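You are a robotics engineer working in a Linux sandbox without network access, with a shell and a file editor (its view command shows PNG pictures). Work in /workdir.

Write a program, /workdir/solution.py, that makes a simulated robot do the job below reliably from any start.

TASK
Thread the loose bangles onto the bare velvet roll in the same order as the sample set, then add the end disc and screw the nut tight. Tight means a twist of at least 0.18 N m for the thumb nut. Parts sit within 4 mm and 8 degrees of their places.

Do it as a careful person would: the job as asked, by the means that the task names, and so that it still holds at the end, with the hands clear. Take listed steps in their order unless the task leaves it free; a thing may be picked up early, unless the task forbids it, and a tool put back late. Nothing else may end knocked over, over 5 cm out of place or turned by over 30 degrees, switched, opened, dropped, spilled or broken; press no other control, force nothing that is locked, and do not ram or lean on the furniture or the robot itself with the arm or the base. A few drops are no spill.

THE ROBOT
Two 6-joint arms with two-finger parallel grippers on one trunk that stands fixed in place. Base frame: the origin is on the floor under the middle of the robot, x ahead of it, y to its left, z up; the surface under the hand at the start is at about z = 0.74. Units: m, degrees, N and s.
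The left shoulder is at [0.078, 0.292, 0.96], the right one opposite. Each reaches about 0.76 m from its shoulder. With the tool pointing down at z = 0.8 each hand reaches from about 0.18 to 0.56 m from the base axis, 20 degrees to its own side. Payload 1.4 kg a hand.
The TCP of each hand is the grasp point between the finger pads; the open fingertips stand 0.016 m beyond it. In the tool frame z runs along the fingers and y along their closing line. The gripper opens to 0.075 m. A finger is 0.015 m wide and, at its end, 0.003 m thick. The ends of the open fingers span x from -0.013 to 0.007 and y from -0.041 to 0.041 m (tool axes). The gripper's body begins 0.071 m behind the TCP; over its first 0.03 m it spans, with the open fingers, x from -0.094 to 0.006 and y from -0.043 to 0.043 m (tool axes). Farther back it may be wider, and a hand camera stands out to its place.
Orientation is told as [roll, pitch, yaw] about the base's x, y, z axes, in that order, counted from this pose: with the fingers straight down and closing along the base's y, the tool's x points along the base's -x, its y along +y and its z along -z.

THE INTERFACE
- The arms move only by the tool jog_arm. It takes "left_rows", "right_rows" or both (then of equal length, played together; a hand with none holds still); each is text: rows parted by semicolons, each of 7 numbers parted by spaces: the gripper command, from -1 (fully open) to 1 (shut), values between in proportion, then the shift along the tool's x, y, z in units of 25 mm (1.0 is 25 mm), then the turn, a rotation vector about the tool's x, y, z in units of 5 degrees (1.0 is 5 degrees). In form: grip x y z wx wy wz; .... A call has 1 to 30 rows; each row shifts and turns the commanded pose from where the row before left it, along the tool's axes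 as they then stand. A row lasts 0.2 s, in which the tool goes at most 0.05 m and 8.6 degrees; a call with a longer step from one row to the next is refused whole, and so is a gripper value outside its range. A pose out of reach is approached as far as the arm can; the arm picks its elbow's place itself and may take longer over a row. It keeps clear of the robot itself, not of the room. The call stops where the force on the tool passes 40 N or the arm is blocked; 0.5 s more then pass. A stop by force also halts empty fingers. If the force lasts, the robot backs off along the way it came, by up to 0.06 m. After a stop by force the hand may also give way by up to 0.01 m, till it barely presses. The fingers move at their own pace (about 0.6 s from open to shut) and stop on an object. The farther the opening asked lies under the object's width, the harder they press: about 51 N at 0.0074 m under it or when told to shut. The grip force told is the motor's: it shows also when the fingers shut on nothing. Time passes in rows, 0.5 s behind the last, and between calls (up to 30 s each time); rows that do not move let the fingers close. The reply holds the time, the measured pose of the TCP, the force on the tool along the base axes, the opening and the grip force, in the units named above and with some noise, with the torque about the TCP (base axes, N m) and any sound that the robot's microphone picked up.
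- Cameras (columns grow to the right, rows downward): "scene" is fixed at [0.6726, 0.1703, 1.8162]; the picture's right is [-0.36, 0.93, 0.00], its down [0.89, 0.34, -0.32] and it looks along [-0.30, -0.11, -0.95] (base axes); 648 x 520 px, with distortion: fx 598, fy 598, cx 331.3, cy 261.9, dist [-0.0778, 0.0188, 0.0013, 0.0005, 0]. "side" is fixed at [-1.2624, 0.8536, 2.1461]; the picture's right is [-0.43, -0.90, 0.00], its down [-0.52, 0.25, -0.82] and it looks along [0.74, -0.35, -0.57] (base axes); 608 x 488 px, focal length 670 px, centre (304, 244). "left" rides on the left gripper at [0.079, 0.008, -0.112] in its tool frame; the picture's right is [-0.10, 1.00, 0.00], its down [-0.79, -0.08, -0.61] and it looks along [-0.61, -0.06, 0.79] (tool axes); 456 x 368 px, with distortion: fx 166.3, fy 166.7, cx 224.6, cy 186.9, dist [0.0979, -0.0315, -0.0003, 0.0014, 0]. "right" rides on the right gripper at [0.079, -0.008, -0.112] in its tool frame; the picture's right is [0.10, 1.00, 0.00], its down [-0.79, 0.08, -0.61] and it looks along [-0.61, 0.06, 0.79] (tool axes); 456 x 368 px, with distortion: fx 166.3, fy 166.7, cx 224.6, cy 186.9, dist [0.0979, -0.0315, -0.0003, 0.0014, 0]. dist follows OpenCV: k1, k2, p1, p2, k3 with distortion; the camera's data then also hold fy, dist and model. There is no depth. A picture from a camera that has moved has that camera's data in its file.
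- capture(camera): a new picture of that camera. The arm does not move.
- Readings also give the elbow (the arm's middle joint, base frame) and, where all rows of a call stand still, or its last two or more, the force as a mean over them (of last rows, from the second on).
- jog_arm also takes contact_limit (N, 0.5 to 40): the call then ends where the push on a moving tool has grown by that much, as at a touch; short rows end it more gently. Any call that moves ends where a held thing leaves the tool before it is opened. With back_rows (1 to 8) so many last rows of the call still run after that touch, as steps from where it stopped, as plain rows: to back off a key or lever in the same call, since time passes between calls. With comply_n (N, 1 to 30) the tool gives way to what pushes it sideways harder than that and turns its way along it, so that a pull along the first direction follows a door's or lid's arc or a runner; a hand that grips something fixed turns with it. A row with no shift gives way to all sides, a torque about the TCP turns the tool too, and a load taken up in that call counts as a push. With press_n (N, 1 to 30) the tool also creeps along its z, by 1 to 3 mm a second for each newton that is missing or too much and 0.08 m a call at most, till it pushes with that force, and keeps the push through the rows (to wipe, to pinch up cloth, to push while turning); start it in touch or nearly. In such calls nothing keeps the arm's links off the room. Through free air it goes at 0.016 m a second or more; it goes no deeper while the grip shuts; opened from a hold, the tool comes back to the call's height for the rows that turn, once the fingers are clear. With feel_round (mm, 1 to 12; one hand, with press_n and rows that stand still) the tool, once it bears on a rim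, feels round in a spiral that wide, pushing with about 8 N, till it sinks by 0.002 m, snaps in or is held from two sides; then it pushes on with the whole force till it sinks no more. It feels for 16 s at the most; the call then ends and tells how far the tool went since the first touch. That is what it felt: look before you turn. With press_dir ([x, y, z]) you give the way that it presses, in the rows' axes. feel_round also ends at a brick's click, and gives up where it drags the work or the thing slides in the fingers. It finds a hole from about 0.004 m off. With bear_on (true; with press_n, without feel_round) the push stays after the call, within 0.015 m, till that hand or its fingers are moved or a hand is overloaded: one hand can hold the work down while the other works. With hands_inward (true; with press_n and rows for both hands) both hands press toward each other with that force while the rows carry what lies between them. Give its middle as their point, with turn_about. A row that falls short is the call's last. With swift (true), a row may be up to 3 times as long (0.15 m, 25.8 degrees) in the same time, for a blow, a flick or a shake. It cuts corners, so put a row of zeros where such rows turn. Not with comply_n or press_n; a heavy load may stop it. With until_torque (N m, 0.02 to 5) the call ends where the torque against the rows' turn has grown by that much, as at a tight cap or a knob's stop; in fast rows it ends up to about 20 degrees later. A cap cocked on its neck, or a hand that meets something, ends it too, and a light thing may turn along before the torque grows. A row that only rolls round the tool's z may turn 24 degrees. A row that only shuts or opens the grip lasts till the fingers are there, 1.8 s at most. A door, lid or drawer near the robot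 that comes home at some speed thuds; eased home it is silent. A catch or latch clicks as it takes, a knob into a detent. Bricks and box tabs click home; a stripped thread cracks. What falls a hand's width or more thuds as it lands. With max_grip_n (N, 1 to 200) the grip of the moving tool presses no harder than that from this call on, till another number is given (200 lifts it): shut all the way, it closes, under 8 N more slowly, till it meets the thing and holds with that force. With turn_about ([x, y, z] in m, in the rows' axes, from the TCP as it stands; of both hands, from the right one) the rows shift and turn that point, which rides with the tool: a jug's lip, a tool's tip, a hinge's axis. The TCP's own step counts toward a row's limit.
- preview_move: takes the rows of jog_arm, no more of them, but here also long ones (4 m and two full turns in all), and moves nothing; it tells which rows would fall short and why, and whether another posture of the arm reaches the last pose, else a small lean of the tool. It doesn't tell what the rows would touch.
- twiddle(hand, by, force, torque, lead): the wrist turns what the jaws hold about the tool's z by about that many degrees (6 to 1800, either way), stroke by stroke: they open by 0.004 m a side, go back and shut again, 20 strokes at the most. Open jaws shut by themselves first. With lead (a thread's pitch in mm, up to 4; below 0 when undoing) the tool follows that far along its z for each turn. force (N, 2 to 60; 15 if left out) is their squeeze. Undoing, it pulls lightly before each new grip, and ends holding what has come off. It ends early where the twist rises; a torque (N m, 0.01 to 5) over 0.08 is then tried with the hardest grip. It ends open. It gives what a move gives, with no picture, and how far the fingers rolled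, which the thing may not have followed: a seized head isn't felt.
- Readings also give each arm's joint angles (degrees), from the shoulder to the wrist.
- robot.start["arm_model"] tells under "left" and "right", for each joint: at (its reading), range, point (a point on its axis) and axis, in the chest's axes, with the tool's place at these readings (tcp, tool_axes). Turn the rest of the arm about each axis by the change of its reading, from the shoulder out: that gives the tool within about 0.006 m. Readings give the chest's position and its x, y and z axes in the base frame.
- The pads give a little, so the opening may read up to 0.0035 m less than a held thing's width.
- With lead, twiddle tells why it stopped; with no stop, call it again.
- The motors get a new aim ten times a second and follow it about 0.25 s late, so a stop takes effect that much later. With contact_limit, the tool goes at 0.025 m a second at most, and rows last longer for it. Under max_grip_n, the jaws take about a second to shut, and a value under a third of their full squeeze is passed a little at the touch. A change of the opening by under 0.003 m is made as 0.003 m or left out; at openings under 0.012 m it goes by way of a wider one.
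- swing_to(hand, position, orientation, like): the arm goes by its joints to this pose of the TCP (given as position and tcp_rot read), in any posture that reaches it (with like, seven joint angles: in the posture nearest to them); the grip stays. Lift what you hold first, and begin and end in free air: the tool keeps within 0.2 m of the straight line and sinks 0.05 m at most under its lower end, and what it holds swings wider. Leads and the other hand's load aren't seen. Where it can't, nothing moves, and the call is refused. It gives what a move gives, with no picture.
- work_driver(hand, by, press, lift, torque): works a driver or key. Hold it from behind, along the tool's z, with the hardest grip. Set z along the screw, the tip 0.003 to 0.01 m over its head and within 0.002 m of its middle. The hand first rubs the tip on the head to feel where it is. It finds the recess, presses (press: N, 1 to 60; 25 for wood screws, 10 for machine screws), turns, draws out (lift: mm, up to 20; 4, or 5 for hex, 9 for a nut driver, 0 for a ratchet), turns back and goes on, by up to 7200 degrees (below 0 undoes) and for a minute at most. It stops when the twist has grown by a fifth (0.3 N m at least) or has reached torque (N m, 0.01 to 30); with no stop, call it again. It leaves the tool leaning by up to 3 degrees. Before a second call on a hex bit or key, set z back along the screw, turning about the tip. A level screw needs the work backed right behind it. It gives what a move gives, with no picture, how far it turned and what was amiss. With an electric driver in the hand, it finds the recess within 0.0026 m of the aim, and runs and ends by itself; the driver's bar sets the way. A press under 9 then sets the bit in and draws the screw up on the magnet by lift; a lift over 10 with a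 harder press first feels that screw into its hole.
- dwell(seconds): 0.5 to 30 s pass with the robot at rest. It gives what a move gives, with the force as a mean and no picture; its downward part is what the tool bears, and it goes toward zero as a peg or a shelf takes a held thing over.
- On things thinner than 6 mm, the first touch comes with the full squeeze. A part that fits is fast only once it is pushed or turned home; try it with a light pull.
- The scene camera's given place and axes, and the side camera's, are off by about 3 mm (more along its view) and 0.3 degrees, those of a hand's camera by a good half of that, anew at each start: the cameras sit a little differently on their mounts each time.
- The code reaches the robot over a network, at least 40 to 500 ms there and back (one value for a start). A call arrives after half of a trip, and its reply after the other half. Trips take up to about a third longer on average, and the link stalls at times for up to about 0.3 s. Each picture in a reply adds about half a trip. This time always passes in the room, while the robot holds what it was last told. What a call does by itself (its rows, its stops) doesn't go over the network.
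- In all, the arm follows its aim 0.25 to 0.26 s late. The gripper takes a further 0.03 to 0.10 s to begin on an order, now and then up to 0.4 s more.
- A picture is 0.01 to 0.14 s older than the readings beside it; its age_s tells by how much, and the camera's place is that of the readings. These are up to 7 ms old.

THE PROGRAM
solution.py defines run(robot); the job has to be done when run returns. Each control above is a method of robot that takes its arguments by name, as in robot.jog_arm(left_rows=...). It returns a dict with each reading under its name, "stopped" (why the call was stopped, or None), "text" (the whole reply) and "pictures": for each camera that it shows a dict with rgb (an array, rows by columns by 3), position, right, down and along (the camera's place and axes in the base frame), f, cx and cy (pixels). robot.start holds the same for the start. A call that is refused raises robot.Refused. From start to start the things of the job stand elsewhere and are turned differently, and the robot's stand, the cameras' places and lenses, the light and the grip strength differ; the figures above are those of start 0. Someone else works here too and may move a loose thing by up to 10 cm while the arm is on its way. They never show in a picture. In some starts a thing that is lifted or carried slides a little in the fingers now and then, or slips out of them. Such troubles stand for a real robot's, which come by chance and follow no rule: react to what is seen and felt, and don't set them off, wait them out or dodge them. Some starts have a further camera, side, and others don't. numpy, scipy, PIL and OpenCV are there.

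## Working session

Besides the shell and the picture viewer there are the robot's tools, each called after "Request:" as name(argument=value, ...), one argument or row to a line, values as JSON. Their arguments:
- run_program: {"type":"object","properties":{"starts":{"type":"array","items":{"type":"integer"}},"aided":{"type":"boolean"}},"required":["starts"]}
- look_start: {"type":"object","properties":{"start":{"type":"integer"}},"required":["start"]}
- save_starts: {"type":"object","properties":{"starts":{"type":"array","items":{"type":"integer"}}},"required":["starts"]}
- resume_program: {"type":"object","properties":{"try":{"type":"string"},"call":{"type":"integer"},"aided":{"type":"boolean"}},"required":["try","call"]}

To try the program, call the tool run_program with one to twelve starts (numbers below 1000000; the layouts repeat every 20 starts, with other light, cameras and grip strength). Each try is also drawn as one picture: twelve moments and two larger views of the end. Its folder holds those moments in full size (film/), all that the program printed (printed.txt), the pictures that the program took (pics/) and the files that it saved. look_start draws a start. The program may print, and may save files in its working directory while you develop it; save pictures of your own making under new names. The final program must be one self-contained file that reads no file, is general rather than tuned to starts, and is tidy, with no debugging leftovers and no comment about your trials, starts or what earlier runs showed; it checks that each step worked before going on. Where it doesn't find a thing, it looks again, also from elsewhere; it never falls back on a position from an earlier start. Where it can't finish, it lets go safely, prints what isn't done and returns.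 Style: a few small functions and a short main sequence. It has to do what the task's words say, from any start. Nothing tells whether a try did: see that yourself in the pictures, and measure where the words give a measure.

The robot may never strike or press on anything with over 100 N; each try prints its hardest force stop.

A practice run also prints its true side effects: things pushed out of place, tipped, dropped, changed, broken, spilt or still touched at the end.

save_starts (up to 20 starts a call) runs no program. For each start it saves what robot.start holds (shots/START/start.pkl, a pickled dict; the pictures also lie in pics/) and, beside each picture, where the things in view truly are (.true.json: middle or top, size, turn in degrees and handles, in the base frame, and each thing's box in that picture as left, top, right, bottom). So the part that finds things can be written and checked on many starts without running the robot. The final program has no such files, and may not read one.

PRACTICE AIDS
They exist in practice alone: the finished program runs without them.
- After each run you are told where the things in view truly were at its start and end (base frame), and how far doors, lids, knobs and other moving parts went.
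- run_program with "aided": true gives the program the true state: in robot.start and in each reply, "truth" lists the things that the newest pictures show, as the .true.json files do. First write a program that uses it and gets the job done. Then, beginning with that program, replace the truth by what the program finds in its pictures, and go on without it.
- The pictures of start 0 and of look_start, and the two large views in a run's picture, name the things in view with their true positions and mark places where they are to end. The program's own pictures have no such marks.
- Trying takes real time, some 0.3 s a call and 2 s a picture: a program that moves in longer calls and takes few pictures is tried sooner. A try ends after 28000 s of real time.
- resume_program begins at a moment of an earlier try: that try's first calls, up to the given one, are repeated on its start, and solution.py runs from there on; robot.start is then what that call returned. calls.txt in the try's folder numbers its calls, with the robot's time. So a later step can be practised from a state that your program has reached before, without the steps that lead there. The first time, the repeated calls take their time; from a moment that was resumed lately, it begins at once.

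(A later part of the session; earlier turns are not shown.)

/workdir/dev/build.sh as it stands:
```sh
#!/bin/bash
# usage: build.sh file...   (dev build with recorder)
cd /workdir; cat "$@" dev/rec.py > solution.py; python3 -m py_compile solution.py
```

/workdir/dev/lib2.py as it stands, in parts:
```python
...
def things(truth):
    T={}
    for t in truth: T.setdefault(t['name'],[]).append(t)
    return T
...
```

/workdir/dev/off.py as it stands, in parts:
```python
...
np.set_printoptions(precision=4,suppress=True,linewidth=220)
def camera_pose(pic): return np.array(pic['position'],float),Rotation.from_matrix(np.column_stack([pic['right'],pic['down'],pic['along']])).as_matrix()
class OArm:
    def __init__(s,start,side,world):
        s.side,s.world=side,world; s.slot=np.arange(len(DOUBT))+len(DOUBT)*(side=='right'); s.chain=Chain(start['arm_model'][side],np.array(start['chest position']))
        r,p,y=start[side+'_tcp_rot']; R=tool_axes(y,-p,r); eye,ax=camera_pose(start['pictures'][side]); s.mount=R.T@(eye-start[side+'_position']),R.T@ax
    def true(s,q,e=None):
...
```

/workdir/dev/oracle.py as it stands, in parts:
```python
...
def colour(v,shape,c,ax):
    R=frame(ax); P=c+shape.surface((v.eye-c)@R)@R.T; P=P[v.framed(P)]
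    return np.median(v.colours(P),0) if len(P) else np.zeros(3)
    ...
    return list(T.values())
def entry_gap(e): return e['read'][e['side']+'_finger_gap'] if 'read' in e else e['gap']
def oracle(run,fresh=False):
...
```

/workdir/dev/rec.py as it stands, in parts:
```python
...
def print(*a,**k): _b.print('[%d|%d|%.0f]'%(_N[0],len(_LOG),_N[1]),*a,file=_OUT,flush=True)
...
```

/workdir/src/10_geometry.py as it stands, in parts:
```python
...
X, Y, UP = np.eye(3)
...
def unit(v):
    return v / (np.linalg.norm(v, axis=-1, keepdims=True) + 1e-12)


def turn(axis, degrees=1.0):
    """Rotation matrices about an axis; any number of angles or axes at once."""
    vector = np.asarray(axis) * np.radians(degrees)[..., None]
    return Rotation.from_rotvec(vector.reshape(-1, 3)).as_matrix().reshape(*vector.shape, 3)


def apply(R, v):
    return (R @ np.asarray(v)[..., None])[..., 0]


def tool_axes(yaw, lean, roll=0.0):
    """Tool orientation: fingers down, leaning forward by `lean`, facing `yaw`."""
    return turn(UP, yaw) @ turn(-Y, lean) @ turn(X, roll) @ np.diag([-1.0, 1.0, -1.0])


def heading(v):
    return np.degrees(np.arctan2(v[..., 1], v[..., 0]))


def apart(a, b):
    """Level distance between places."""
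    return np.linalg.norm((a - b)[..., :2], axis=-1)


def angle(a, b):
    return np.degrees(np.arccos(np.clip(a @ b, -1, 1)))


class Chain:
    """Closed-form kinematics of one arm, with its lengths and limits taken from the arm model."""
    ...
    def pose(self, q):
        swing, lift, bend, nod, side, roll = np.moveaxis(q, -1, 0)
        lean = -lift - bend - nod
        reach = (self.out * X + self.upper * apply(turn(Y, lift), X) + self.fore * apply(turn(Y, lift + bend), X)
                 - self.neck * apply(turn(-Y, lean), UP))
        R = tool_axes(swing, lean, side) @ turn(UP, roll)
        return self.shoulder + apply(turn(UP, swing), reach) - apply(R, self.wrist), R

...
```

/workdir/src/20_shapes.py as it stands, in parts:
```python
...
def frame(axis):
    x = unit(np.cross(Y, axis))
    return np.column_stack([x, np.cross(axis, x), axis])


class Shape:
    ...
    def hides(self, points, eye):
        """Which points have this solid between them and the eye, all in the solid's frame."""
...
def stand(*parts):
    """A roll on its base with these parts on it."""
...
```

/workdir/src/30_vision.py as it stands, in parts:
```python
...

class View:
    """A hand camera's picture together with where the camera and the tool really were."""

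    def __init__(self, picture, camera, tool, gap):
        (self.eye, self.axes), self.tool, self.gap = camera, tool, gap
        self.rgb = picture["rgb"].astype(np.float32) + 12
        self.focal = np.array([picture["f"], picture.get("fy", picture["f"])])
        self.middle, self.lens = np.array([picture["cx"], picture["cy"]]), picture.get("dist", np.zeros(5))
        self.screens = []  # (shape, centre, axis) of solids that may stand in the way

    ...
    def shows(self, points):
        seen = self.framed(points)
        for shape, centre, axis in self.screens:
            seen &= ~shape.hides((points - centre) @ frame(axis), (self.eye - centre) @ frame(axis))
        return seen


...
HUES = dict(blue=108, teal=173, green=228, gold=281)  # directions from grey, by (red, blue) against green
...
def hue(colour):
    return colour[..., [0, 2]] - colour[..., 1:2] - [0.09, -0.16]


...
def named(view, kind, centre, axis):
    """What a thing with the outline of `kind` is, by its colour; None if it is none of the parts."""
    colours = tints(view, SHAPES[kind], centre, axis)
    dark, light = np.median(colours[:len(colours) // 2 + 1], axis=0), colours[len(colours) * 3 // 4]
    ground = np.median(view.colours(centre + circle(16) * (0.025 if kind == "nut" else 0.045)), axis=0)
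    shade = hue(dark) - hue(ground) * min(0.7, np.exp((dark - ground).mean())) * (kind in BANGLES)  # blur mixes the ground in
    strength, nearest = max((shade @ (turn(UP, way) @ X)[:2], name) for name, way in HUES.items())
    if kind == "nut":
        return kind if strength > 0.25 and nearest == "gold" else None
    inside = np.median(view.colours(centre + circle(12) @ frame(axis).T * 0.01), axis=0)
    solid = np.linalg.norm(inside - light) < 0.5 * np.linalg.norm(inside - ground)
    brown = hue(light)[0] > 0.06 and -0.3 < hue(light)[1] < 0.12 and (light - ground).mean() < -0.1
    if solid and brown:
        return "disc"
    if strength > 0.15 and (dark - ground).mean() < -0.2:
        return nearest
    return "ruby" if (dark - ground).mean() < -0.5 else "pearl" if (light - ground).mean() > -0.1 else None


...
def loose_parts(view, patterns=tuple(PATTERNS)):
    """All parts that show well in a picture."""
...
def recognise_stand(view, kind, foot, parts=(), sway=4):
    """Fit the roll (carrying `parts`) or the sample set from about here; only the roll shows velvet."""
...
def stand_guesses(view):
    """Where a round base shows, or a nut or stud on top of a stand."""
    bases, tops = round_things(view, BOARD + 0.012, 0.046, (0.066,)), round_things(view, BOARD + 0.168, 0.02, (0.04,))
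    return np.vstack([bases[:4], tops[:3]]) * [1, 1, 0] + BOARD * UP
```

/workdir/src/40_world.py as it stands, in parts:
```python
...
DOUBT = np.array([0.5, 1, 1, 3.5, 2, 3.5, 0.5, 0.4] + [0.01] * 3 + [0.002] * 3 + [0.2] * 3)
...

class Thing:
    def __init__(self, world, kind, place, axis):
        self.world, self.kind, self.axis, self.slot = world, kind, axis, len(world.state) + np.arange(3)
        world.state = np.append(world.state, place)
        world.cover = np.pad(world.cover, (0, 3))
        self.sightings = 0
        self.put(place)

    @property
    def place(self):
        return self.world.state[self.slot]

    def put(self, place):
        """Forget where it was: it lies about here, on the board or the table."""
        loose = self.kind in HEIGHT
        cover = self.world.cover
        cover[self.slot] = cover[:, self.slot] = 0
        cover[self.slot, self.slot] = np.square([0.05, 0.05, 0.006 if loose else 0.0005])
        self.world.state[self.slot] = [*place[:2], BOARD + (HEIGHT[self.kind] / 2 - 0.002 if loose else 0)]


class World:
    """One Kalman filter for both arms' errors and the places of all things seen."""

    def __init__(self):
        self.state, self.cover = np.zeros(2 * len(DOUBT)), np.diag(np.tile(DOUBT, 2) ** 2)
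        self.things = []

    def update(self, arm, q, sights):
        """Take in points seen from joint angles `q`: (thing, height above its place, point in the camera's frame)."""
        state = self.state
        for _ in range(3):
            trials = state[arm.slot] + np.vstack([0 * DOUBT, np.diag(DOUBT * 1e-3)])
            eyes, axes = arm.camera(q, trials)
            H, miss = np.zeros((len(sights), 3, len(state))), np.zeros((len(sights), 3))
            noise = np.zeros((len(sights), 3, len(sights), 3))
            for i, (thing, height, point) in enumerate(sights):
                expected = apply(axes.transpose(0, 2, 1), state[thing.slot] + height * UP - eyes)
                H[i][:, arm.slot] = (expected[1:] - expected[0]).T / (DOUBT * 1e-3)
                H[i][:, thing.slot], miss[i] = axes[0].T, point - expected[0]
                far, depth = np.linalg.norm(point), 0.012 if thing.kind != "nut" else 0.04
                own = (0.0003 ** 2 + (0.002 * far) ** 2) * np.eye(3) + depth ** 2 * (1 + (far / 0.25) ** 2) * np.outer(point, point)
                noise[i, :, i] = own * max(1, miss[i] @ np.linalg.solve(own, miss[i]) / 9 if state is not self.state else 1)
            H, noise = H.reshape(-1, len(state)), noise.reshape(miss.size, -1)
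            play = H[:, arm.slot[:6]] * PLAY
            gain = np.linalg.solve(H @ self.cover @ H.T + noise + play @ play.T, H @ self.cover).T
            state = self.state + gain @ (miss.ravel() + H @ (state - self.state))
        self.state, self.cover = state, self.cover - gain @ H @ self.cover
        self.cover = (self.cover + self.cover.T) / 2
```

View /workdir/view/a.png

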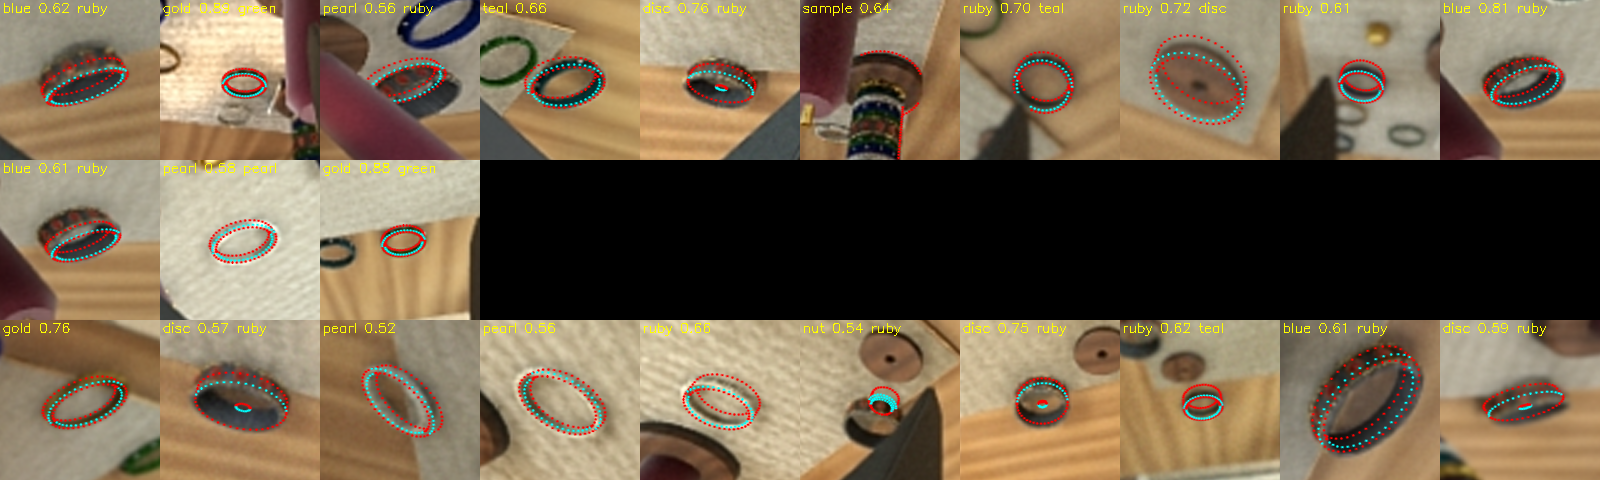

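```bash
cd /workdir && python3 - <<'E'
s=open('src/30_vision.py').read()
s=s.replace('''    brown = hue(light)[0] > 0.06 and -0.3 < hue(light)[1] < 0.12 and (light - ground).mean() < -0.1
''','''    brown = min(hue(light)[0], hue(dark)[0]) > 0.04 and -0.3 < hue(light)[1] < 0.12 and (light - ground).mean() < -0.1
''')
s=s.replace('''    if strength > 0.15 and (dark - ground).mean() < -0.2:
''','''    faint = max(0.15, 0.055 / np.linalg.norm(view.eye - centre)) + 0.1 * (nearest == "blue")
    if strength > faint and (dark - ground).mean() < -0.2:
''')
s+='''

def read_stack(view, foot):
    """The bangles on a roll, bottom first: the run of known heights that best explains the bands of colour."""
    heights = np.arange(0.0005, 0.134, 0.001) + BASE_TOP
    ways = apply(turn(UP, heading(view.eye - foot) + np.linspace(-40, 40, 21)), X)
    colours = view.colours(foot + heights[:, None, None] * UP + 0.0295 * ways)
    return colours
'''
open('src/30_vision.py','w').write(s)
s=open('src/40_world.py').read()
a=s.index('class Thing'); b=s.index('    def update')
s=s[:a]+'''class Thing:
    """A part or a stand on the map; its place is kept in the world's filter."""

    def __init__(self, world, sight):
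        self.world, self.slot = world, len(world.state) + np.arange(3)
        self.votes, self.weight = Counter({sight.kind: 0}), 0.0
        world.state, world.cover = np.append(world.state, sight.centre), np.pad(world.cover, (0, 3))
        self.put(sight.centre)

    @property
    def kind(self):
        return self.votes.most_common(1)[0][0]

    @property
    def place(self):
        return self.world.state[self.slot]

    def put(self, place):
        """Forget where it was: it lies about here, on the board or the table."""
        loose = self.kind in HEIGHT
        cover = self.world.cover
        cover[self.slot] = cover[:, self.slot] = 0
        cover[self.slot, self.slot] = np.square([0.05, 0.05, 0.007 if loose else 0.0005])
        self.world.state[self.slot] = [*place[:2], BOARD + (HEIGHT[self.kind] / 2 - 0.002 if loose else 0)]
        self.axis, self.weight = UP, 0.0


class World:
    """One Kalman filter for both arms' errors and the places of all things seen."""

    def __init__(self):
        self.state, self.cover = np.zeros(2 * len(DOUBT)), np.diag(np.tile(DOUBT, 2) ** 2)
        self.things, self.stands = [], {}
        self.stack = ()  # the parts on the roll

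    def screens(self):
        return [(stand(*(self.stack if kind == "roll" else FULL)), thing.place, UP) for kind, thing in self.stands.items()]

    def match(self, sights, reach):
        """Pair sights with the things on the map; what is not on it yet is added."""
        pairs = {}
        for sight in sights:
            def distance(thing):
                return apart(thing.place, sight.centre) * (1 if thing.kind == sight.kind else reach / 0.035)

            thing = min(self.things, key=distance, default=None)
            if thing is None or distance(thing) > reach:
                thing = Thing(self, sight)
                self.things.append(thing)
            pairs.setdefault(thing, sight)
        return pairs

    def take_in(self, arm, view, pairs):
        """Learn from what one picture shows; the nearer a thing, the more its kind and tilt count."""
        points = []
        for thing, sight in pairs.items():
            weight = (sight.quality * 0.3 / np.linalg.norm(sight.centre - view.eye)) ** 3
            thing.votes[sight.kind] += weight
            for height in [0.0] if sight.kind in HEIGHT else [0.0, ROLL_TOP]:
                points.append((thing, height, view.axes.T @ (sight.centre + height * sight.axis - view.eye)))
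            if sight.kind == thing.kind:
                thing.axis, thing.weight = unit(thing.axis * thing.weight + sight.axis * weight), thing.weight + weight
        if points:
            self.update(arm, view.q, points)

'''+s[b:]
s=s.replace("depth = np.linalg.norm(point), 0.012 if thing.kind != \"nut\" else 0.04","depth = np.linalg.norm(point), dict(nut=0.04, pearl=0.025, ruby=0.02).get(thing.kind, 0.01)")
open('src/40_world.py','w').write(s)
s=open('src/30_vision.py').read()
s=s.replace('''    def __init__(self, picture, camera, tool, gap):
        (self.eye, self.axes), self.tool, self.gap = camera, tool, gap
''','''    def __init__(self, picture, arm):
        eye, axes = camera_pose(picture)
        R = axes @ arm.mount[1].T
        self.q = arm.chain.angles(eye - R @ arm.mount[0], R)
        (self.eye, self.axes), self.tool, self.gap = arm.camera(self.q), arm.true(self.q), picture["gap"]
''').replace("self.screens = []  #","self.screens = arm.world.screens()  #")
s=s.replace('''class View:''','''def camera_pose(picture):
    axes = np.column_stack([picture["right"], picture["down"], picture["along"]])
    return np.array(picture["position"], float), Rotation.from_matrix(axes).as_matrix()


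class View:''')
s=s.replace('''        for shape, centre, axis in self.screens:
            seen &= ~shape.hides((points - centre) @ frame(axis), (self.eye - centre) @ frame(axis))
''','''        for shape, centre, axis in self.screens:
            seen &= ~shape.hides((points - centre) @ frame(axis), (self.eye - centre) @ frame(axis))
''')
open('src/30_vision.py','w').write(s)
E
cat > src/50_arm.py <<'E'


# ---------------------------------------------------------------- arms

OPEN = 0.075
TRAVEL = 1.0  # height at which the hands pass over everything
FRICTION = np.array([1.2, 3.0, 3.0, 2.0, 2.0, 2.0])  # degrees by which a free joint may trail its aim


class Setback(Exception):
    """A step did not work, and may be tried again."""


class Arm:
    """One arm. Joint angles are as the motors read them; places and axes are true ones."""

    def __init__(self, robot, side, world):
        self.robot, self.side, self.world = robot, side, world
        self.out = 1 if side == "left" else -1
        self.slot = np.arange(len(DOUBT)) + len(DOUBT) * (side == "right")
        self.chain = Chain(robot.start["arm_model"][side], np.array(robot.start["chest position"]))
        self.read(robot.start)
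        (p, R), (eye, axes) = self.chain.pose(self.q), camera_pose(robot.start["pictures"][side])
        self.mount = R.T @ (eye - p), R.T @ axes
        self.aim, self.lead, self.gap = self.q, np.zeros(6), OPEN
        self.held = None  # the part in the fingers, as a Sight in the tool's frame
        self.other, self.parked = None, False

    def read(self, reply):
        self.reply = {key[len(self.side) + 1:]: value for key, value in reply.items() if key.startswith(self.side)}
        roll, pitch, yaw = self.reply["tcp_rot"]
        self.q = self.chain.angles(np.array(self.reply["position"]), tool_axes(yaw, -pitch, roll))

    def offsets(self, q, errors):
        reach = (apart(self.chain.pose(q)[0], self.chain.shoulder) - 0.35) / 0.15
        return errors[..., :6] + errors[..., 6:8] @ np.eye(6)[1:3] * reach[..., None]

    def true(self, q, errors=None):
        errors = self.world.state[self.slot] if errors is None else errors
        p, R = self.chain.pose(q + self.offsets(q, errors))
        return p + errors[..., 8:11], R

    def camera(self, q, errors=None):
        errors = self.world.state[self.slot] if errors is None else errors
        p, R = self.true(q, errors)
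        return p + apply(R, self.mount[0] + errors[..., 11:14]), R @ self.mount[1] @ turn(errors[..., 14:17])

    def angles(self, p, R):
        errors = self.world.state[self.slot]
        q = self.chain.angles(p - errors[8:11], R)
        return q - self.offsets(np.nan_to_num(q) - errors[:6], errors)

    def picture(self):
        return dict(self.robot.capture(camera=self.side)["pictures"][self.side], gap=self.reply["finger_gap"])

    def look(self):
        return View(self.picture(), self)

    def send(self, aims, **options):
        """Run through joint aims, in rows short enough for jog_arm; returns why it stopped, if it did."""
        aims = np.vstack([self.aim, aims]).clip(self.chain.low + 0.2, self.chain.high - 0.2)
        if np.isnan(aims).any():
            raise Setback("a pose is out of reach")
        counts = (abs(np.diff(aims, axis=0)) @ [1.5, 1.3, 1.2, 1, 1, 1] / 8.2).astype(int) + 1
        aims = np.vstack([self.aim] + [np.linspace(a, b, n + 1)[1:] for a, b, n in zip(aims, aims[1:], counts)])
        p, R = self.chain.pose(aims)
        back = R[:-1].transpose(0, 2, 1)
        rows = np.column_stack([np.full(len(back), 1 - 2 * self.gap / OPEN), apply(back, np.diff(p, axis=0)) / 0.025,
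                                Rotation.from_matrix(back @ R[1:]).as_rotvec(degrees=True) / 5])
        for first in range(0, len(rows), 30):
            text = ";".join(" ".join(f"{value:.5f}" for value in row) for row in rows[first:first + 30])
            reply = self.robot.jog_arm(**{self.side + "_rows": text}, **options)
            self.read(reply)
            self.aim = self.q if reply["stopped"] else aims[-1]
            if reply["stopped"]:
                return reply["stopped"]

    def follow(self, aims):
        stopped = self.send(aims)
        if stopped:
            raise Setback(f"the {self.side} arm stopped: {stopped}")
        self.lead = (self.aim - self.q).clip(-FRICTION, FRICTION)

    def creep(self, p, R):
        """A short step, aimed beyond the goal by as much as the joints have been trailing."""
        lead = self.lead
        self.follow([self.angles(p, R) + lead])
        self.lead = lead + 0.7 * (self.lead - lead)

    def slide(self, by):
        """Shift the hand along a straight line."""
        p, R = self.true(self.q)
        self.follow(self.angles(p + np.linspace(0, 1, 5)[1:, None] * by, R))

    def grip(self, gap):
        self.gap = gap
        self.send([self.aim] * 2)

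    def column(self, p, R):
        """Joint angles from a pose straight up to the height of travel, leaning outward as far as the reach needs."""
        rise = np.maximum(TRAVEL - p[..., 2], 0)[..., None, None] * np.linspace(0, 1, 7)[:, None]
        tips = turn(np.cross(unit((p - self.chain.shoulder) * [1, 1, 0]), UP)[..., None, :], np.arange(0, 60, 2.5))
        q = self.angles(p[..., None, None, :] + rise[..., None] * UP, (tips @ R[..., None, :, :])[..., None, :, :, :])
        least = np.argmax(self.chain.margin(q) > 2, axis=-1)
        return np.take_along_axis(q, least[..., None, None], axis=-2)[..., 0, :]

    def visit(self, p, R):
        """Up, across and down to a pose, once the other arm is out of the way."""
        if not self.other.parked:
            self.other.park()
        self.parked = False
        self.follow(np.vstack([self.column(*self.true(self.q)), self.column(p, R)[::-1]]))

    def park(self):
        rest = self.column(np.array([0.2, 0.52 * self.out, TRAVEL + 0.01]), tool_axes(30 * self.out, 0))
        self.follow(np.vstack([self.column(*self.true(self.q)), rest[-1]]))
        self.parked = True


# ---------------------------------------------------------------- planning

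GRIP = np.array([0.001, 0, 0.012])  # the point of the tool that goes onto a part's axis
TIP = np.array([0.007, 0, 0.016])  # the fingers' lowest corner
FINGER = [(-0.009, 0.0395, 0.012, 0.004), (0.003, 0.0395, 0.012, 0.004), (-0.02, 0.044, -0.01, 0.009), (0, 0.044, -0.01, 0.008),
          (-0.04, 0.046, -0.03, 0.01), (-0.005, 0.046, -0.035, 0.012), (-0.075, 0.05, -0.06, 0.016),
          (-0.04, 0.05, -0.06, 0.016), (-0.005, 0.05, -0.06, 0.016), (-0.07, 0.02, -0.098, 0.028), (-0.02, 0.02, -0.098, 0.028)]
HAND = np.array([(x, side * y, z, r) for x, y, z, r in FINGER for side in (1, -1)]
                + [(0.04, 0, -0.12, 0.025), (0.085, 0, -0.12, 0.026), (-0.044, 0, -0.166, 0.045)])  # balls that fill the hand
YAWS, LEANS = np.arange(-100.0, 101, 10), np.arange(4.0, 33, 4)


def clearance(arm, q, skip=None):
    """Room round the hand at joint angles `q`: to the robot's platform and the stands, and to the loose parts."""
    q = np.nan_to_num(q)
    p, R = arm.true(q)
    motor = p + apply(R, arm.chain.wrist + apply(turn(UP, -q[..., 5]), -0.055 * X))
    balls = np.concatenate([p[..., None, :] + HAND[:, :3] @ np.swapaxes(R, -1, -2), motor[..., None, :]], axis=-2)
    radii = np.append(HAND[:, 3], 0.04)

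    def beside(place, radius, top):
        return np.maximum(apart(balls, place) - radius, balls[..., 2] - top)

    fixed = [np.linalg.norm((np.abs(balls) - [0.16, 0.44, 0.852]).clip(0), axis=-1)]
    for thing in arm.world.stands.values():
        fixed.append(beside(thing.place, 0.056, BOARD + BASE_TOP) + 0.008)
        if thing is not skip:
            fixed.append(beside(thing.place, 0.031, BOARD + 0.193))
    if "sample" in arm.world.stands:
        fixed += [beside(arm.world.stands["sample"].place + [-0.062, y, 0], 0.012, BOARD + 0.045) + 0.008 for y in (-0.025, 0, 0.025)]
    loose = [beside(thing.place, SHAPES[thing.kind].corner[:, 0].max(), thing.place[2] + 0.015)
             for thing in arm.world.things if thing is not skip]
    return [(np.min(gaps + [balls[..., 0] * 0 + 1], axis=0) - radii).min(-1) for gaps in (fixed, loose)]


def merit(arm, p, R, skip=None, rise=0.04):
    """How good these poses are, to be reached from straight above; far below zero where they will not do."""
    q = np.concatenate([arm.angles(p, R)[..., None, :], arm.column(p + rise * UP, R)], axis=-2)
    margin = np.minimum(arm.chain.margin(q[..., 0, :]), arm.chain.margin(arm.angles(p + rise * UP, R)))
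    fixed, loose = (gaps.min(-1) for gaps in clearance(arm, q, skip))
    value = np.minimum(margin, 12) / 12 + np.minimum(fixed, 0.025) * 100 + np.minimum(loose, 0.008) * 200 - abs(q[..., 0, 5]) / 150
    return value - 100 * ((margin < 2.5) | (arm.chain.margin(q).min(-1) < 1) | (fixed < 0.002))


def holding(kind, centre, axis, R):
    """Where the tool stands when it holds a part, with the fingertips just off the ground."""
    slope = abs(R[..., 2, 1]) * 0.01
    up = dict(ruby=0.004, nut=0.002).get(kind, 0.0008) + slope - HEIGHT[kind] / 2 - apply(R, TIP - GRIP) @ axis
    return centre - apply(R, GRIP) + up[..., None] * axis


def grasps(arm, kind, centre, axis=UP, skip=None, leans=LEANS, rise=0.04):
    """For each lean, the best orientation in which to hold a part at this place, and its merit."""
    R = frame(axis) @ tool_axes(heading(centre - arm.chain.shoulder) + YAWS, np.asarray(leans)[:, None])
    value = merit(arm, holding(kind, centre, axis, R), R, skip, rise) - 2 * abs(R[..., 2, 1])
    return R[np.arange(len(R)), value.argmax(1)], value.max(1)
E
cat > src/60_job.py <<'E'


# ---------------------------------------------------------------- finding things

TOUR = [(0.27, 0.42, 10), (0.45, 0.42, 75), (0.40, 0.42, -40), (0.47, 0.25, -80),
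        (0.36, 0.24, 35), (0.27, 0.20, -10), (0.44, 0.08, -95), (0.27, 0.04, -15)]


def tour(arms, shift):
    """Pictures from all over the table; `shift` gives other points of view."""
    shots = []
    for arm in sorted(arms, key=lambda arm: arm.parked):
        for x, y, yaw in TOUR:
            place = np.array([x + 0.02 * shift, arm.out * (y + 0.05 * shift), TRAVEL])
            arm.visit(place, tool_axes(arm.out * (yaw + 12 * shift), 0))
            shots.append((arm, arm.picture()))
    return shots


def calibrate(world, shots):
    """Learn the arms' errors from the coloured bangles, which show plainly even in a wrongly placed picture."""
    for arm, picture in shots:
        view = View(picture, arm)
        sights = [sight for sight in loose_parts(view, ["green"]) if sight.kind in HUES and sight.quality > 0.68]
        world.take_in(arm, view, world.match(sights, 0.1))
    world.things.clear()


def map_stands(world, shots):
    for kind in {"roll", "sample"} - set(world.stands):
        seen = []
        for arm, picture in shots:
            view = View(picture, arm)
            view.screens = []
            sights = [recognise_stand(view, kind, guess) for guess in stand_guesses(view)]
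            seen += [(sight, arm, view) for sight in sights if sight.quality > 0.45]
        if seen:
            support = [sum(b.quality - 0.4 for b, _, _ in seen if apart(a.centre, b.centre) < 0.015) + a.quality for a, _, _ in seen]
            sight, arm, view = seen[np.argmax(support)]
            world.stands[kind] = Thing(world, sight)
            world.take_in(arm, view, {world.stands[kind]: sight})


def map_parts(world, shots):
    world.things.clear()
    for arm, picture in shots:
        view = View(picture, arm)
        world.take_in(arm, view, world.match(loose_parts(view), 0.05))


def survey(arms):
    """Learn the arms' errors, and put the stands and the loose parts on the map."""
    world = arms[0].world
    for shift in (0, 1, -1):
        shots = tour(arms, shift)
        calibrate(world, shots)
        map_stands(world, shots)
        if len(world.stands) == 2:
            return map_parts(world, shots)
    raise Setback("the roll or the sample set is not in sight")


def side_views(arms, thing):
    """Poses from which a stand shows from the side, the best first."""
    options = []
    for arm in arms:
        R = tool_axes(heading(thing.place - arm.chain.shoulder) + YAWS, 32.0)
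        p = thing.place + 0.14 * UP - 0.085 * unit(R[..., 2] * [1, 1, 0])
        options += [(value, arm, *pose) for value, *pose in zip(merit(arm, p, R), p, R) if value > -50]
    return [option[1:] for option in sorted(options, key=lambda option: -option[0])]


def read_sample(arms):
    sample = arms[0].world.stands["sample"]
    for arm, p, R in side_views(arms, sample)[:9:4]:
        arm.visit(p, R)
        view = arm.look()
        view.screens = []
        sight = recognise_stand(view, "sample", sample.place)
        _LOG[-1]['note'] = dict(tag='sample', sight=tuple(sight))
        print('sample', sight, sample.place)
    return "gold teal pearl blue green ruby green blue pearl teal gold".split()


def start_up(arms):
    """Lift both hands away from whatever stands before them, and park them."""
    for arm in arms:
        if arm.true(arm.q)[0][2] < TRAVEL - 0.01:
            arm.slide([-0.025, 0, 0.03])
        arm.park()
E
cat > dev/x_survey.py <<'E'

def run(robot):
    world = World()
    arms = [Arm(robot, side, world) for side in ("left", "right")]
    arms[0].other, arms[1].other = arms[::-1]
    start_up(arms); survey(arms)
    global _EXTRA; _EXTRA=dict(state=world.state)
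    T=[t for t in robot.start['truth']]
    for e in _LOG: T+=e['truth']
    for t in list(world.stands.values())+world.things:
        b=min(T,key=lambda b:apart(np.array(b['centre']),t.place)); print(t.kind,{k:round(float(v),2) for k,v in t.votes.items()},t.place,'tilt %.0f'%angle(t.axis,UP),'|',b['name'],((t.place-b['centre'])*1000).round(1),b['tilt'])
    for a in arms: x=world.state[a.slot]; print(x[:8].round(1),(x[8:14]*1000).round(1))
    read_sample(arms); _EXTRA=dict(state=world.state)
    for a in arms: a.park()
E
bash dev/build.sh src/*.py dev/x_survey.py && echo ok
```

```text
ok
```

Request:
run_program(
  starts=[203,206,207,212],
  aided=true,
)

```text
start 203: the program ran to its end; ended at 198 s after 58 calls; force stops 0; side effects: none; picture: runs/017_start203/film.png
truly, at the start (base frame, m): bare bangle roll middle [0.528, -0.065, 0.841], turned -89.0 degrees; gold chain bangle middle [0.377, -0.235, 0.756], turned 166.0 degrees; teal silk bangle middle [0.405, 0.323, 0.746], turned -72.0 degrees; pearl bangle middle [0.502, -0.365, 0.756], turned -89.0 degrees; blue silk bangle middle [0.359, -0.138, 0.757], turned -133.0 degrees; green silk bangle middle [0.501, -0.271, 0.756], turned -89.0 degrees; broad ruby bangle middle [0.587, 0.063, 0.763], turned 163.0 degrees; green silk bangle middle [0.393, 0.233, 0.756], turned -89.0 degrees; blue silk bangle middle [0.496, 0.05, 0.757], turned -3.0 degrees; pearl bangle middle [0.523, 0.164, 0.756], turned -52.0 degrees; teal silk bangle middle [0.349, -0.38, 0.755], turned 88.0 degrees; gold chain bangle middle [0.388, 0.057, 0.756], turned 98.0 degrees; end disc middle [0.576, 0.272, 0.756], turned -22.0 degrees; thumb nut middle [0.411, -0.025, 0.761], turned -116.0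 degrees; bangle set board middle [0.498, -0.066, 0.745], turned -89.0 degrees; sample bangle set middle [0.6, -0.279, 0.847], turned -89.0 degrees
truly, at the end (base frame, m): bare bangle roll middle [0.528, -0.065, 0.841], turned -89.0 degrees; gold chain bangle middle [0.377, -0.235, 0.756], turned 166.0 degrees; teal silk bangle middle [0.405, 0.323, 0.746], turned -72.0 degrees; pearl bangle middle [0.502, -0.365, 0.756], turned -89.0 degrees; blue silk bangle middle [0.359, -0.138, 0.757], turned -133.0 degrees; green silk bangle middle [0.501, -0.271, 0.756], turned -89.0 degrees; broad ruby bangle middle [0.587, 0.063, 0.763], turned 163.0 degrees; green silk bangle middle [0.393, 0.233, 0.756], turned -89.0 degrees; blue silk bangle middle [0.496, 0.05, 0.757], turned -3.0 degrees; pearl bangle middle [0.523, 0.164, 0.756], turned -52.0 degrees; teal silk bangle middle [0.349, -0.38, 0.755], turned 88.0 degrees; gold chain bangle middle [0.388, 0.057, 0.756], turned 98.0 degrees; end disc middle [0.576, 0.272, 0.756], turned -22.0 degrees; thumb nut middle [0.411, -0.025, 0.761], turned -116.0 degrees

start 206: the program ran to its end; ended at 203 s after 60 calls; force stops 0; side effects: none; picture: runs/017_start206/film.png
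truly, at the start (base frame, m): bare bangle roll middle [0.381, -0.059, 0.841], turned -135.0 degrees; gold chain bangle middle [0.263, -0.206, 0.756], turned -91.0 degrees; teal silk bangle middle [0.365, 0.368, 0.746], turned -130.0 degrees; pearl bangle middle [0.386, -0.386, 0.751], turned -121.0 degrees; blue silk bangle middle [0.219, 0.052, 0.757], turned 163.0 degrees; green silk bangle middle [0.343, -0.219, 0.756], turned -89.0 degrees; broad ruby bangle middle [0.498, 0.152, 0.76], turned 44.0 degrees; green silk bangle middle [0.323, 0.261, 0.756], turned -135.0 degrees; blue silk bangle middle [0.205, -0.079, 0.757], turned -81.0 degrees; pearl bangle middle [0.326, 0.127, 0.756], turned 159.0 degrees; teal silk bangle middle [0.244, -0.315, 0.757], turned -89.0 degrees; gold chain bangle middle [0.236, 0.19, 0.756], turned -89.0 degrees; end disc middle [0.438, 0.278, 0.756], turned 12.0 degrees; thumb nut middle [0.24, -0.015, 0.761], turned -89.0 degrees; sample bangle set middle [0.442, -0.227, 0.847], turned -89.0 degrees; bangle set board middle [0.34, -0.014, 0.745], turned -89.0 degrees
truly, at the end (base frame, m): bare bangle roll middle [0.381, -0.059, 0.841], turned -135.0 degrees; gold chain bangle middle [0.263, -0.206, 0.756], turned -91.0 degrees; teal silk bangle middle [0.365, 0.368, 0.746], turned -130.0 degrees; pearl bangle middle [0.386, -0.386, 0.751], turned -121.0 degrees; blue silk bangle middle [0.219, 0.052, 0.757], turned 163.0 degrees; green silk bangle middle [0.343, -0.219, 0.756], turned -89.0 degrees; broad ruby bangle middle [0.498, 0.152, 0.76], turned 44.0 degrees; green silk bangle middle [0.323, 0.261, 0.756], turned -135.0 degrees; blue silk bangle middle [0.205, -0.079, 0.757], turned -81.0 degrees; pearl bangle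 middle [0.326, 0.127, 0.756], turned 159.0 degrees; teal silk bangle middle [0.244, -0.315, 0.757], turned -89.0 degrees; gold chain bangle middle [0.236, 0.19, 0.756], turned -89.0 degrees; end disc middle [0.438, 0.278, 0.756], turned 12.0 degrees; thumb nut middle [0.24, -0.015, 0.761], turned -89.0 degrees; sample bangle set middle [0.442, -0.227, 0.847], turned -89.0 degrees

start 207: the program ran to its end; ended at 207 s after 59 calls; force stops 0; side effects: none; picture: runs/017_start207/film.png
truly, at the start (base frame, m): bare bangle roll middle [0.495, -0.164, 0.841], turned 151.0 degrees; gold chain bangle middle [0.345, -0.33, 0.756], turned -90.0 degrees; teal silk bangle middle [0.508, 0.268, 0.746], turned 118.0 degrees; pearl bangle middle [0.511, -0.525, 0.745], turned -94.0 degrees; blue silk bangle middle [0.308, -0.045, 0.757], turned -126.0 degrees; green silk bangle middle [0.439, -0.376, 0.756], turned -8.0 degrees; broad ruby bangle middle [0.563, -0.006, 0.763], turned 26.0 degrees; green silk bangle middle [0.409, 0.266, 0.745], turned 84.0 degrees; blue silk bangle middle [0.367, -0.244, 0.757], turned -177.0 degrees; pearl bangle middle [0.432, -0.009, 0.756], turned -27.0 degrees; teal silk bangle middle [0.326, -0.428, 0.757], turned 72.0 degrees; gold chain bangle middle [0.345, 0.08, 0.756], turned -90.0 degrees; end disc middle [0.545, 0.175, 0.756], turned -90.0 degrees; thumb nut middle [0.384, -0.145, 0.761], turned 15.0 degrees; bangle set board middle [0.445, -0.125, 0.745], turned -90.0 degrees; sample bangle set middle [0.544, -0.34, 0.847], turned -90.0 degrees
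truly, at the end (base frame, m): bare bangle roll middle [0.495, -0.164, 0.841], turned 151.0 degrees; gold chain bangle middle [0.345, -0.33, 0.756], turned -90.0 degrees; teal silk bangle middle [0.508, 0.268, 0.746], turned 118.0 degrees; pearl bangle middle [0.511, -0.525, 0.745], turned -94.0 degrees; blue silk bangle middle [0.308, -0.045, 0.757], turned -126.0 degrees; green silk bangle middle [0.439, -0.376, 0.756], turned -8.0 degrees; broad ruby bangle middle [0.563, -0.006, 0.763], turned 26.0 degrees; green silk bangle middle [0.409, 0.266, 0.745], turned 84.0 degrees; blue silk bangle middle [0.367, -0.244, 0.757], turned -177.0 degrees; pearl bangle middle [0.432, -0.009, 0.756], turned -27.0 degrees; teal silk bangle middle [0.326, -0.428, 0.757], turned 72.0 degrees; gold chain bangle middle [0.345, 0.08, 0.756], turned -90.0 degrees; end disc middle [0.545, 0.175, 0.756], turned -90.0 degrees; thumb nut middle [0.384, -0.145, 0.761], turned 15.0 degrees; sample bangle set middle [0.544, -0.34, 0.847], turned -90.0 degrees

start 212: the program ran to its end; ended at 204 s after 59 calls; force stops 0; side effects: none; picture: runs/017_start212/film.png
truly, at the start (base frame, m): bare bangle roll middle [0.468, 0.082, 0.841], turned 123.0 degrees; gold chain bangle middle [0.457, -0.084, 0.756], turned 15.0 degrees; teal silk bangle middle [0.456, 0.424, 0.746], turned -111.0 degrees; pearl bangle middle [0.511, -0.331, 0.754], turned 175.0 degrees; blue silk bangle middle [0.303, 0.098, 0.757], turned -114.0 degrees; green silk bangle middle [0.442, -0.184, 0.756], turned -90.0 degrees; broad ruby bangle middle [0.639, 0.281, 0.752], turned 12.0 degrees; green silk bangle middle [0.344, 0.389, 0.751], turned 127.0 degrees; blue silk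 bangle middle [0.342, -0.089, 0.757], turned -90.0 degrees; pearl bangle middle [0.444, 0.226, 0.756], turned -90.0 degrees; teal silk bangle middle [0.305, -0.224, 0.757], turned 91.0 degrees; gold chain bangle middle [0.311, 0.249, 0.756], turned 155.0 degrees; end disc middle [0.548, 0.306, 0.756], turned -104.0 degrees; thumb nut middle [0.361, -0.002, 0.761], turned 75.0 degrees; bangle set board middle [0.443, 0.021, 0.745], turned -90.0 degrees; sample bangle set middle [0.54, -0.195, 0.847], turned -90.0 degrees
truly, at the end (base frame, m): bare bangle roll middle [0.468, 0.082, 0.841], turned 123.0 degrees; gold chain bangle middle [0.457, -0.084, 0.756], turned 15.0 degrees; teal silk bangle middle [0.456, 0.424, 0.746], turned -111.0 degrees; pearl bangle middle [0.511, -0.331, 0.754], turned 175.0 degrees; blue silk bangle middle [0.303, 0.098, 0.757], turned -114.0 degrees; green silk bangle middle [0.442, -0.184, 0.756], turned -90.0 degrees; broad ruby bangle middle [0.639, 0.281, 0.752], turned 12.0 degrees; green silk bangle middle [0.344, 0.389, 0.751], turned 127.0 degrees; blue silk bangle middle [0.342, -0.089, 0.757], turned -90.0 degrees; pearl bangle middle [0.444, 0.226, 0.756], turned -90.0 degrees; teal silk bangle middle [0.305, -0.224, 0.757], turned 91.0 degrees; gold chain bangle middle [0.311, 0.249, 0.756], turned 155.0 degrees; end disc middle [0.548, 0.306, 0.756], turned -104.0 degrees; thumb nut middle [0.361, -0.002, 0.761], turned 75.0 degrees
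```

```bash
cd /workdir; cat runs/017_start*/out.txt | cut -c1-190
```

```text
[47|16|134] sample {'sample': 0.08} [ 0.5975 -0.279   0.7509] tilt 2 | sample bangle set [ -2.5   0.  -96.1] 0
[47|16|134] roll {'roll': 0.05} [ 0.5273 -0.0624  0.7511] tilt 1 | bare bangle roll [ -0.7   2.6 -89.9] 0
[47|16|134] blue {'blue': 1.35} [0.4943 0.0527 0.7559] tilt 1 | blue silk bangle [-1.7  2.7 -1.1] 0
[47|16|134] green {'green': 1.34} [0.3905 0.2363 0.756 ] tilt 0 | green silk bangle [-2.5  3.3  0. ] 0
[47|16|134] teal {'teal': 1.53} [0.4025 0.3264 0.7461] tilt 0 | teal silk bangle [-2.5  3.4  0.1] 0
[47|16|134] gold {'gold': 1.15} [0.3861 0.0595 0.7553] tilt 1 | gold chain bangle [-1.9  2.5 -0.7] 0
[47|16|134] disc {'disc': 0.49} [0.573  0.2756 0.7541] tilt 3 | end disc [-3.   3.6 -1.9] 0
[47|16|134] nut {'nut': 0.39} [ 0.4085 -0.0237  0.7617] tilt 0 | thumb nut [-2.5  1.3  0.7] 0
[47|16|134] ruby {'ruby': 0.27, 'pearl': 0.02} [0.5869 0.0658 0.7573] tilt 5 | broad ruby bangle [-0.1  2.8 -5.7] 0
[47|16|134] pearl {'pearl': 0.44} [0.522  0.1659 0.7558] tilt 4 | pearl bangle [-1.   1.9 -0.2] 0
[47|16|134] blue {'blue': 1.97} [ 0.3561 -0.1365  0.7578] tilt 0 | blue silk bangle [-2.9  1.5  0.8] 0
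[47|16|134] teal {'teal': 1.46} [ 0.3458 -0.3799  0.7566] tilt 16 | teal silk bangle [-3.2  0.1  1.6] 18
[47|16|134] gold {'gold': 1.16} [ 0.3749 -0.2348  0.756 ] tilt 2 | gold chain bangle [-2.1  0.2  0. ] 0
[47|16|134] pearl {'pearl': 0.58} [ 0.5002 -0.3646  0.7529] tilt 4 | pearl bangle [-1.8  0.4 -3.1] 0
[47|16|134] green {'green': 0.85} [ 0.4983 -0.2705  0.7552] tilt 0 | green silk bangle [-2.7  0.5 -0.8] 0
[47|16|134] [-0.   0.7 -0.2  0.5  0.5  1.8  0.1  0. ] [ 1.   0.6  7.6  0.8  2.7 -0.5]
[47|16|134] [-0.   0.6  0.2  0.9  0.2  4.7  0.1  0. ] [ 3.3 -3.4  6.8  0.9  0.1 -0.4]
[50|17|173] sample Sight(kind='sample', centre=array([ 0.5948, -0.28  ,  0.7565]), axis=array([ 0.0333, -0.0013,  0.9994]), quality=np.float64(0.6520475356345115)) [ 0.5975 -0.279   0.7509]
[52|18|179] sample Sight(kind='sample', centre=array([ 0.5993, -0.2789,  0.7515]), axis=array([-0.0181, -0.0163,  0.9997]), quality=np.float64(0.6379989912195588)) [ 0.5975 -0.279   0.7509]
[55|19|188] sample Sight(kind='sample', centre=array([ 0.5992, -0.2785,  0.7515]), axis=array([-0.0155, -0.0254,  0.9996]), quality=np.float64(0.6350130670635548)) [ 0.5975 -0.279   0.7509]
[58|19|198] cpu 54.623132073
[48|16|135] roll {'roll': 0.17} [ 0.3765 -0.0588  0.751 ] tilt 1 | bare bangle roll [ -4.5   0.2 -90. ] 0
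[48|16|135] sample {'sample': 0.1} [ 0.432  -0.2279  0.7508] tilt 2 | sample bangle set [-10.   -0.9 -96.2] 0
[48|16|135] green {'green': 1.7} [0.3167 0.262  0.7556] tilt 1 | green silk bangle [-6.3  1.  -0.4] 0
[48|16|135] teal {'teal': 1.27} [0.358  0.3686 0.7455] tilt 1 | teal silk bangle [-7.   0.6 -0.5] 0
[48|16|135] gold {'gold': 1.37} [0.2297 0.1907 0.7574] tilt 2 | gold chain bangle [-6.3  0.7  1.4] 0
[48|16|135] ruby {'ruby': 0.7} [0.4909 0.1526 0.7553] tilt 7 | broad ruby bangle [-7.1  0.6 -4.7] 16
[48|16|135] disc {'disc': 0.72, 'ruby': 0.06} [0.4314 0.2783 0.7542] tilt 4 | end disc [-6.6  0.3 -1.8] 0
[48|16|135] blue {'blue': 1.78} [ 0.1971 -0.0786  0.7591] tilt 1 | blue silk bangle [-7.9  0.4  2.1] 0
[48|16|135] blue {'blue': 1.73} [0.2113 0.0531 0.7588] tilt 1 | blue silk bangle [-7.7  1.1  1.8] 0
[48|16|135] nut {'nut': 0.27} [ 0.2322 -0.0151  0.7629] tilt 0 | thumb nut [-7.8 -0.1  1.9] 0
[48|16|135] pearl {'pearl': 1.06} [0.3193 0.1275 0.7586] tilt 5 | pearl bangle [-6.7  0.5  2.6] 0
[48|16|135] green {'green': 1.73} [ 0.3353 -0.2192  0.7554] tilt 1 | green silk bangle [-7.7 -0.2 -0.6] 0
[48|16|135] gold {'gold': 1.6} [ 0.2562 -0.2062  0.7569] tilt 2 | gold chain bangle [-6.8 -0.2  0.9] 0
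[48|16|135] teal {'teal': 1.5} [ 0.2366 -0.3157  0.7589] tilt 2 | teal silk bangle [-7.4 -0.7  1.9] 0
[48|16|135] pearl {'pearl': 1.07} [ 0.3785 -0.3864  0.7526] tilt 10 | pearl bangle [-7.5 -0.4  1.6] 11
[48|16|135] [-0.2  0.8 -0.2  0.3  1.2 -0.3  0.1  0.1] [-2.  -1.1  6.   0.   1.1 -0.8]
[48|16|135] [ 0.1  0.6 -0.2  2.2 -1.1  3.   0.   0. ] [ 4.  -0.9  1.6  0.1  1.5 -0.4]
[51|17|176] sample Sight(kind='sample', centre=array([ 0.4398, -0.2283,  0.7506]), axis=array([-0.0162, -0.0059,  0.9999]), quality=np.float64(0.6186741421586628)) [ 0.432  -0.2279  0.7508]
[54|18|184] sample Sight(kind='sample', centre=array([ 0.4397, -0.2272,  0.7503]), axis=array([-0.0141, -0.017 ,  0.9998]), quality=np.float64(0.6347867454708612)) [ 0.432  -0.2279  0.7508]
[57|19|192] sample Sight(kind='sample', centre=array([ 0.439 , -0.2265,  0.7505]), axis=array([-0.007 , -0.0269,  0.9996]), quality=np.float64(0.6195085793686584)) [ 0.432  -0.2279  0.7508]
[60|19|203] cpu 53.370804271
[47|16|137] roll {'roll': 0.13} [ 0.4965 -0.1688  0.7511] tilt 0 | bare bangle roll [  1.5  -4.8 -89.9] 0
[47|16|137] sample {'sample': 0.14} [ 0.5454 -0.3425  0.7511] tilt 0 | sample bangle set [  1.4  -2.5 -95.9] 0
[47|16|137] green {'green': 1.42} [0.4088 0.2627 0.7441] tilt 0 | green silk bangle [-0.2 -3.3 -0.9] 0
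[47|16|137] ruby {'ruby': 0.62} [ 0.5643 -0.0085  0.7589] tilt 1 | broad ruby bangle [ 1.3 -2.5 -4.1] 0
[47|16|137] disc {'disc': 0.6} [0.5448 0.1722 0.7547] tilt 5 | end disc [-0.2 -2.8 -1.3] 0
[47|16|137] gold {'gold': 1.45} [0.3456 0.0777 0.7556] tilt 1 | gold chain bangle [ 0.6 -2.3 -0.4] 0
[47|16|137] pearl {'ruby': 0.03, 'pearl': 0.82} [ 0.4326 -0.0122  0.7555] tilt 1 | pearl bangle [ 0.6 -3.2 -0.5] 0
[47|16|137] blue {'blue': 1.7} [ 0.3079 -0.0476  0.7568] tilt 0 | blue silk bangle [-0.1 -2.6 -0.2] 0
[47|16|137] teal {'teal': 0.82} [0.5082 0.2648 0.7444] tilt 0 | teal silk bangle [ 0.2 -3.2 -1.6] 0
[47|16|137] blue {'blue': 1.8} [ 0.3665 -0.2471  0.7565] tilt 0 | blue silk bangle [-0.5 -3.1 -0.5] 0
[47|16|137] gold {'gold': 1.39} [ 0.3444 -0.3331  0.755 ] tilt 1 | gold chain bangle [-0.6 -3.1 -1. ] 0
[47|16|137] nut {'nut': 0.57} [ 0.3834 -0.148   0.7602] tilt 0 | thumb nut [-0.6 -3.  -0.8] 0
[47|16|137] teal {'teal': 1.36} [ 0.3248 -0.4312  0.7571] tilt 1 | teal silk bangle [-1.2 -3.2  0.1] 0
[47|16|137] green {'green': 1.49} [ 0.438  -0.3795  0.7546] tilt 0 | green silk bangle [-1.  -3.5 -1.4] 0
[47|16|137] pearl {'pearl': 0.49} [ 0.5096 -0.5287  0.7466] tilt 2 | pearl bangle [-1.4 -3.7  1.6] 0
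[47|16|137] [-0.3  0.  -0.3 -0.5  0.7 -2.  -0.   0.2] [-1.8 -2.2  1.   1.   1.3 -0.5]
[47|16|137] [ 0.2  0.1 -0.1  0.7 -1.9  1.2  0.1  0.1] [ 2.3  0.1 -0.2 -0.8  1.7 -0.4]
[50|17|177] sample Sight(kind='sample', centre=array([ 0.5461, -0.3453,  0.7512]), axis=array([-0.0213,  0.0022,  0.9998]), quality=np.float64(0.640816553065222)) [ 0.5454 -0.3425  0.7511]
[53|18|185] sample Sight(kind='sample', centre=array([ 0.5422, -0.345 ,  0.7546]), axis=array([0.0322, 0.0061, 0.9995]), quality=np.float64(0.6025453137025175)) [ 0.5454 -0.3425  0.7511]
[56|19|195] sample Sight(kind='sample', centre=array([ 0.5457, -0.3451,  0.7517]), axis=array([-0.015 ,  0.0212,  0.9997]), quality=np.float64(0.619619767842498)) [ 0.5454 -0.3425  0.7511]
[59|19|207] cpu 54.516867821999995
[47|16|135] roll {'roll': 0.07} [0.4698 0.0797 0.7511] tilt 1 | bare bangle roll [  1.8  -2.3 -89.9] 0
[47|16|135] sample {'sample': 0.11} [ 0.5369 -0.2091  0.7508] tilt 5 | sample bangle set [ -3.1 -14.1 -96.2] 0
[47|16|135] teal {'ruby': 0.16, 'teal': 0.72} [0.4562 0.4258 0.7473] tilt 1 | teal silk bangle [0.2 1.8 1.3] 0
[47|16|135] blue {'blue': 1.95} [0.303 0.098 0.758] tilt 1 | blue silk bangle [0. 0. 1.] 0
[47|16|135] green {'green': 1.29} [0.3439 0.3901 0.7531] tilt 9 | green silk bangle [-0.1  1.1  2.1] 13
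[47|16|135] gold {'gold': 1.15} [0.3117 0.2503 0.7576] tilt 5 | gold chain bangle [0.7 1.3 1.6] 0
[47|16|135] disc {'disc': 0.73} [0.5483 0.3073 0.7567] tilt 5 | end disc [0.3 1.3 0.7] 0
[47|16|135] ruby {'ruby': 0.23, 'nut': 0.04} [0.6361 0.2849 0.7554] tilt 9 | broad ruby bangle [-2.9  3.9  3.4] 0
[47|16|135] nut {'nut': 0.34} [ 0.3625 -0.0029  0.7607] tilt 0 | thumb nut [ 1.5 -0.9 -0.3] 0
[47|16|135] pearl {'pearl': 0.43} [0.4438 0.2262 0.7603] tilt 2 | pearl bangle [-0.2  0.2  4.3] 0
[47|16|135] gold {'gold': 1.28} [ 0.4589 -0.0864  0.7551] tilt 1 | gold chain bangle [ 1.9 -2.4 -0.9] 0
[47|16|135] blue {'blue': 1.98} [ 0.3428 -0.091   0.7582] tilt 1 | blue silk bangle [ 0.8 -2.   1.2] 0
[47|16|135] green {'green': 1.27} [ 0.4428 -0.1871  0.7556] tilt 0 | green silk bangle [ 0.8 -3.1 -0.4] 0
[47|16|135] teal {'teal': 1.7} [ 0.306  -0.2268  0.7589] tilt 0 | teal silk bangle [ 1.  -2.8  1.9] 0
[47|16|135] pearl {'pearl': 0.78} [ 0.5123 -0.3341  0.7568] tilt 11 | pearl bangle [ 1.3 -3.1  2.8] 19
[47|16|135] [ 0.2  0.1  0.1  1.9  0.2 -1.7  0.3 -0.1] [ 8.4  1.5  3.4  1.6 -0.2 -0.3]
[47|16|135] [ 0.1  0.4 -0.3 -2.6  0.3 -2.4  0.   0. ] [-7.7 -2.2  5.8  1.1  0.5 -0.4]
[50|17|175] sample Sight(kind='sample', centre=array([ 0.5455, -0.1981,  0.7522]), axis=array([-0.0244, -0.0083,  0.9997]), quality=np.float64(0.6559311895509593)) [ 0.5369 -0.2091  0.7508]
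[53|18|183] sample Sight(kind='sample', centre=array([ 0.5457, -0.1965,  0.7527]), axis=array([-0.0182,  0.0029,  0.9998]), quality=np.float64(0.6501954784719891)) [ 0.5369 -0.2091  0.7508]
[56|19|191] sample Sight(kind='sample', centre=array([ 0.5462, -0.1981,  0.7521]), axis=array([-0.0168, -0.0079,  0.9998]), quality=np.float64(0.56415608202731)) [ 0.5369 -0.2091  0.7508]
[59|19|204] cpu 53.944516698
```

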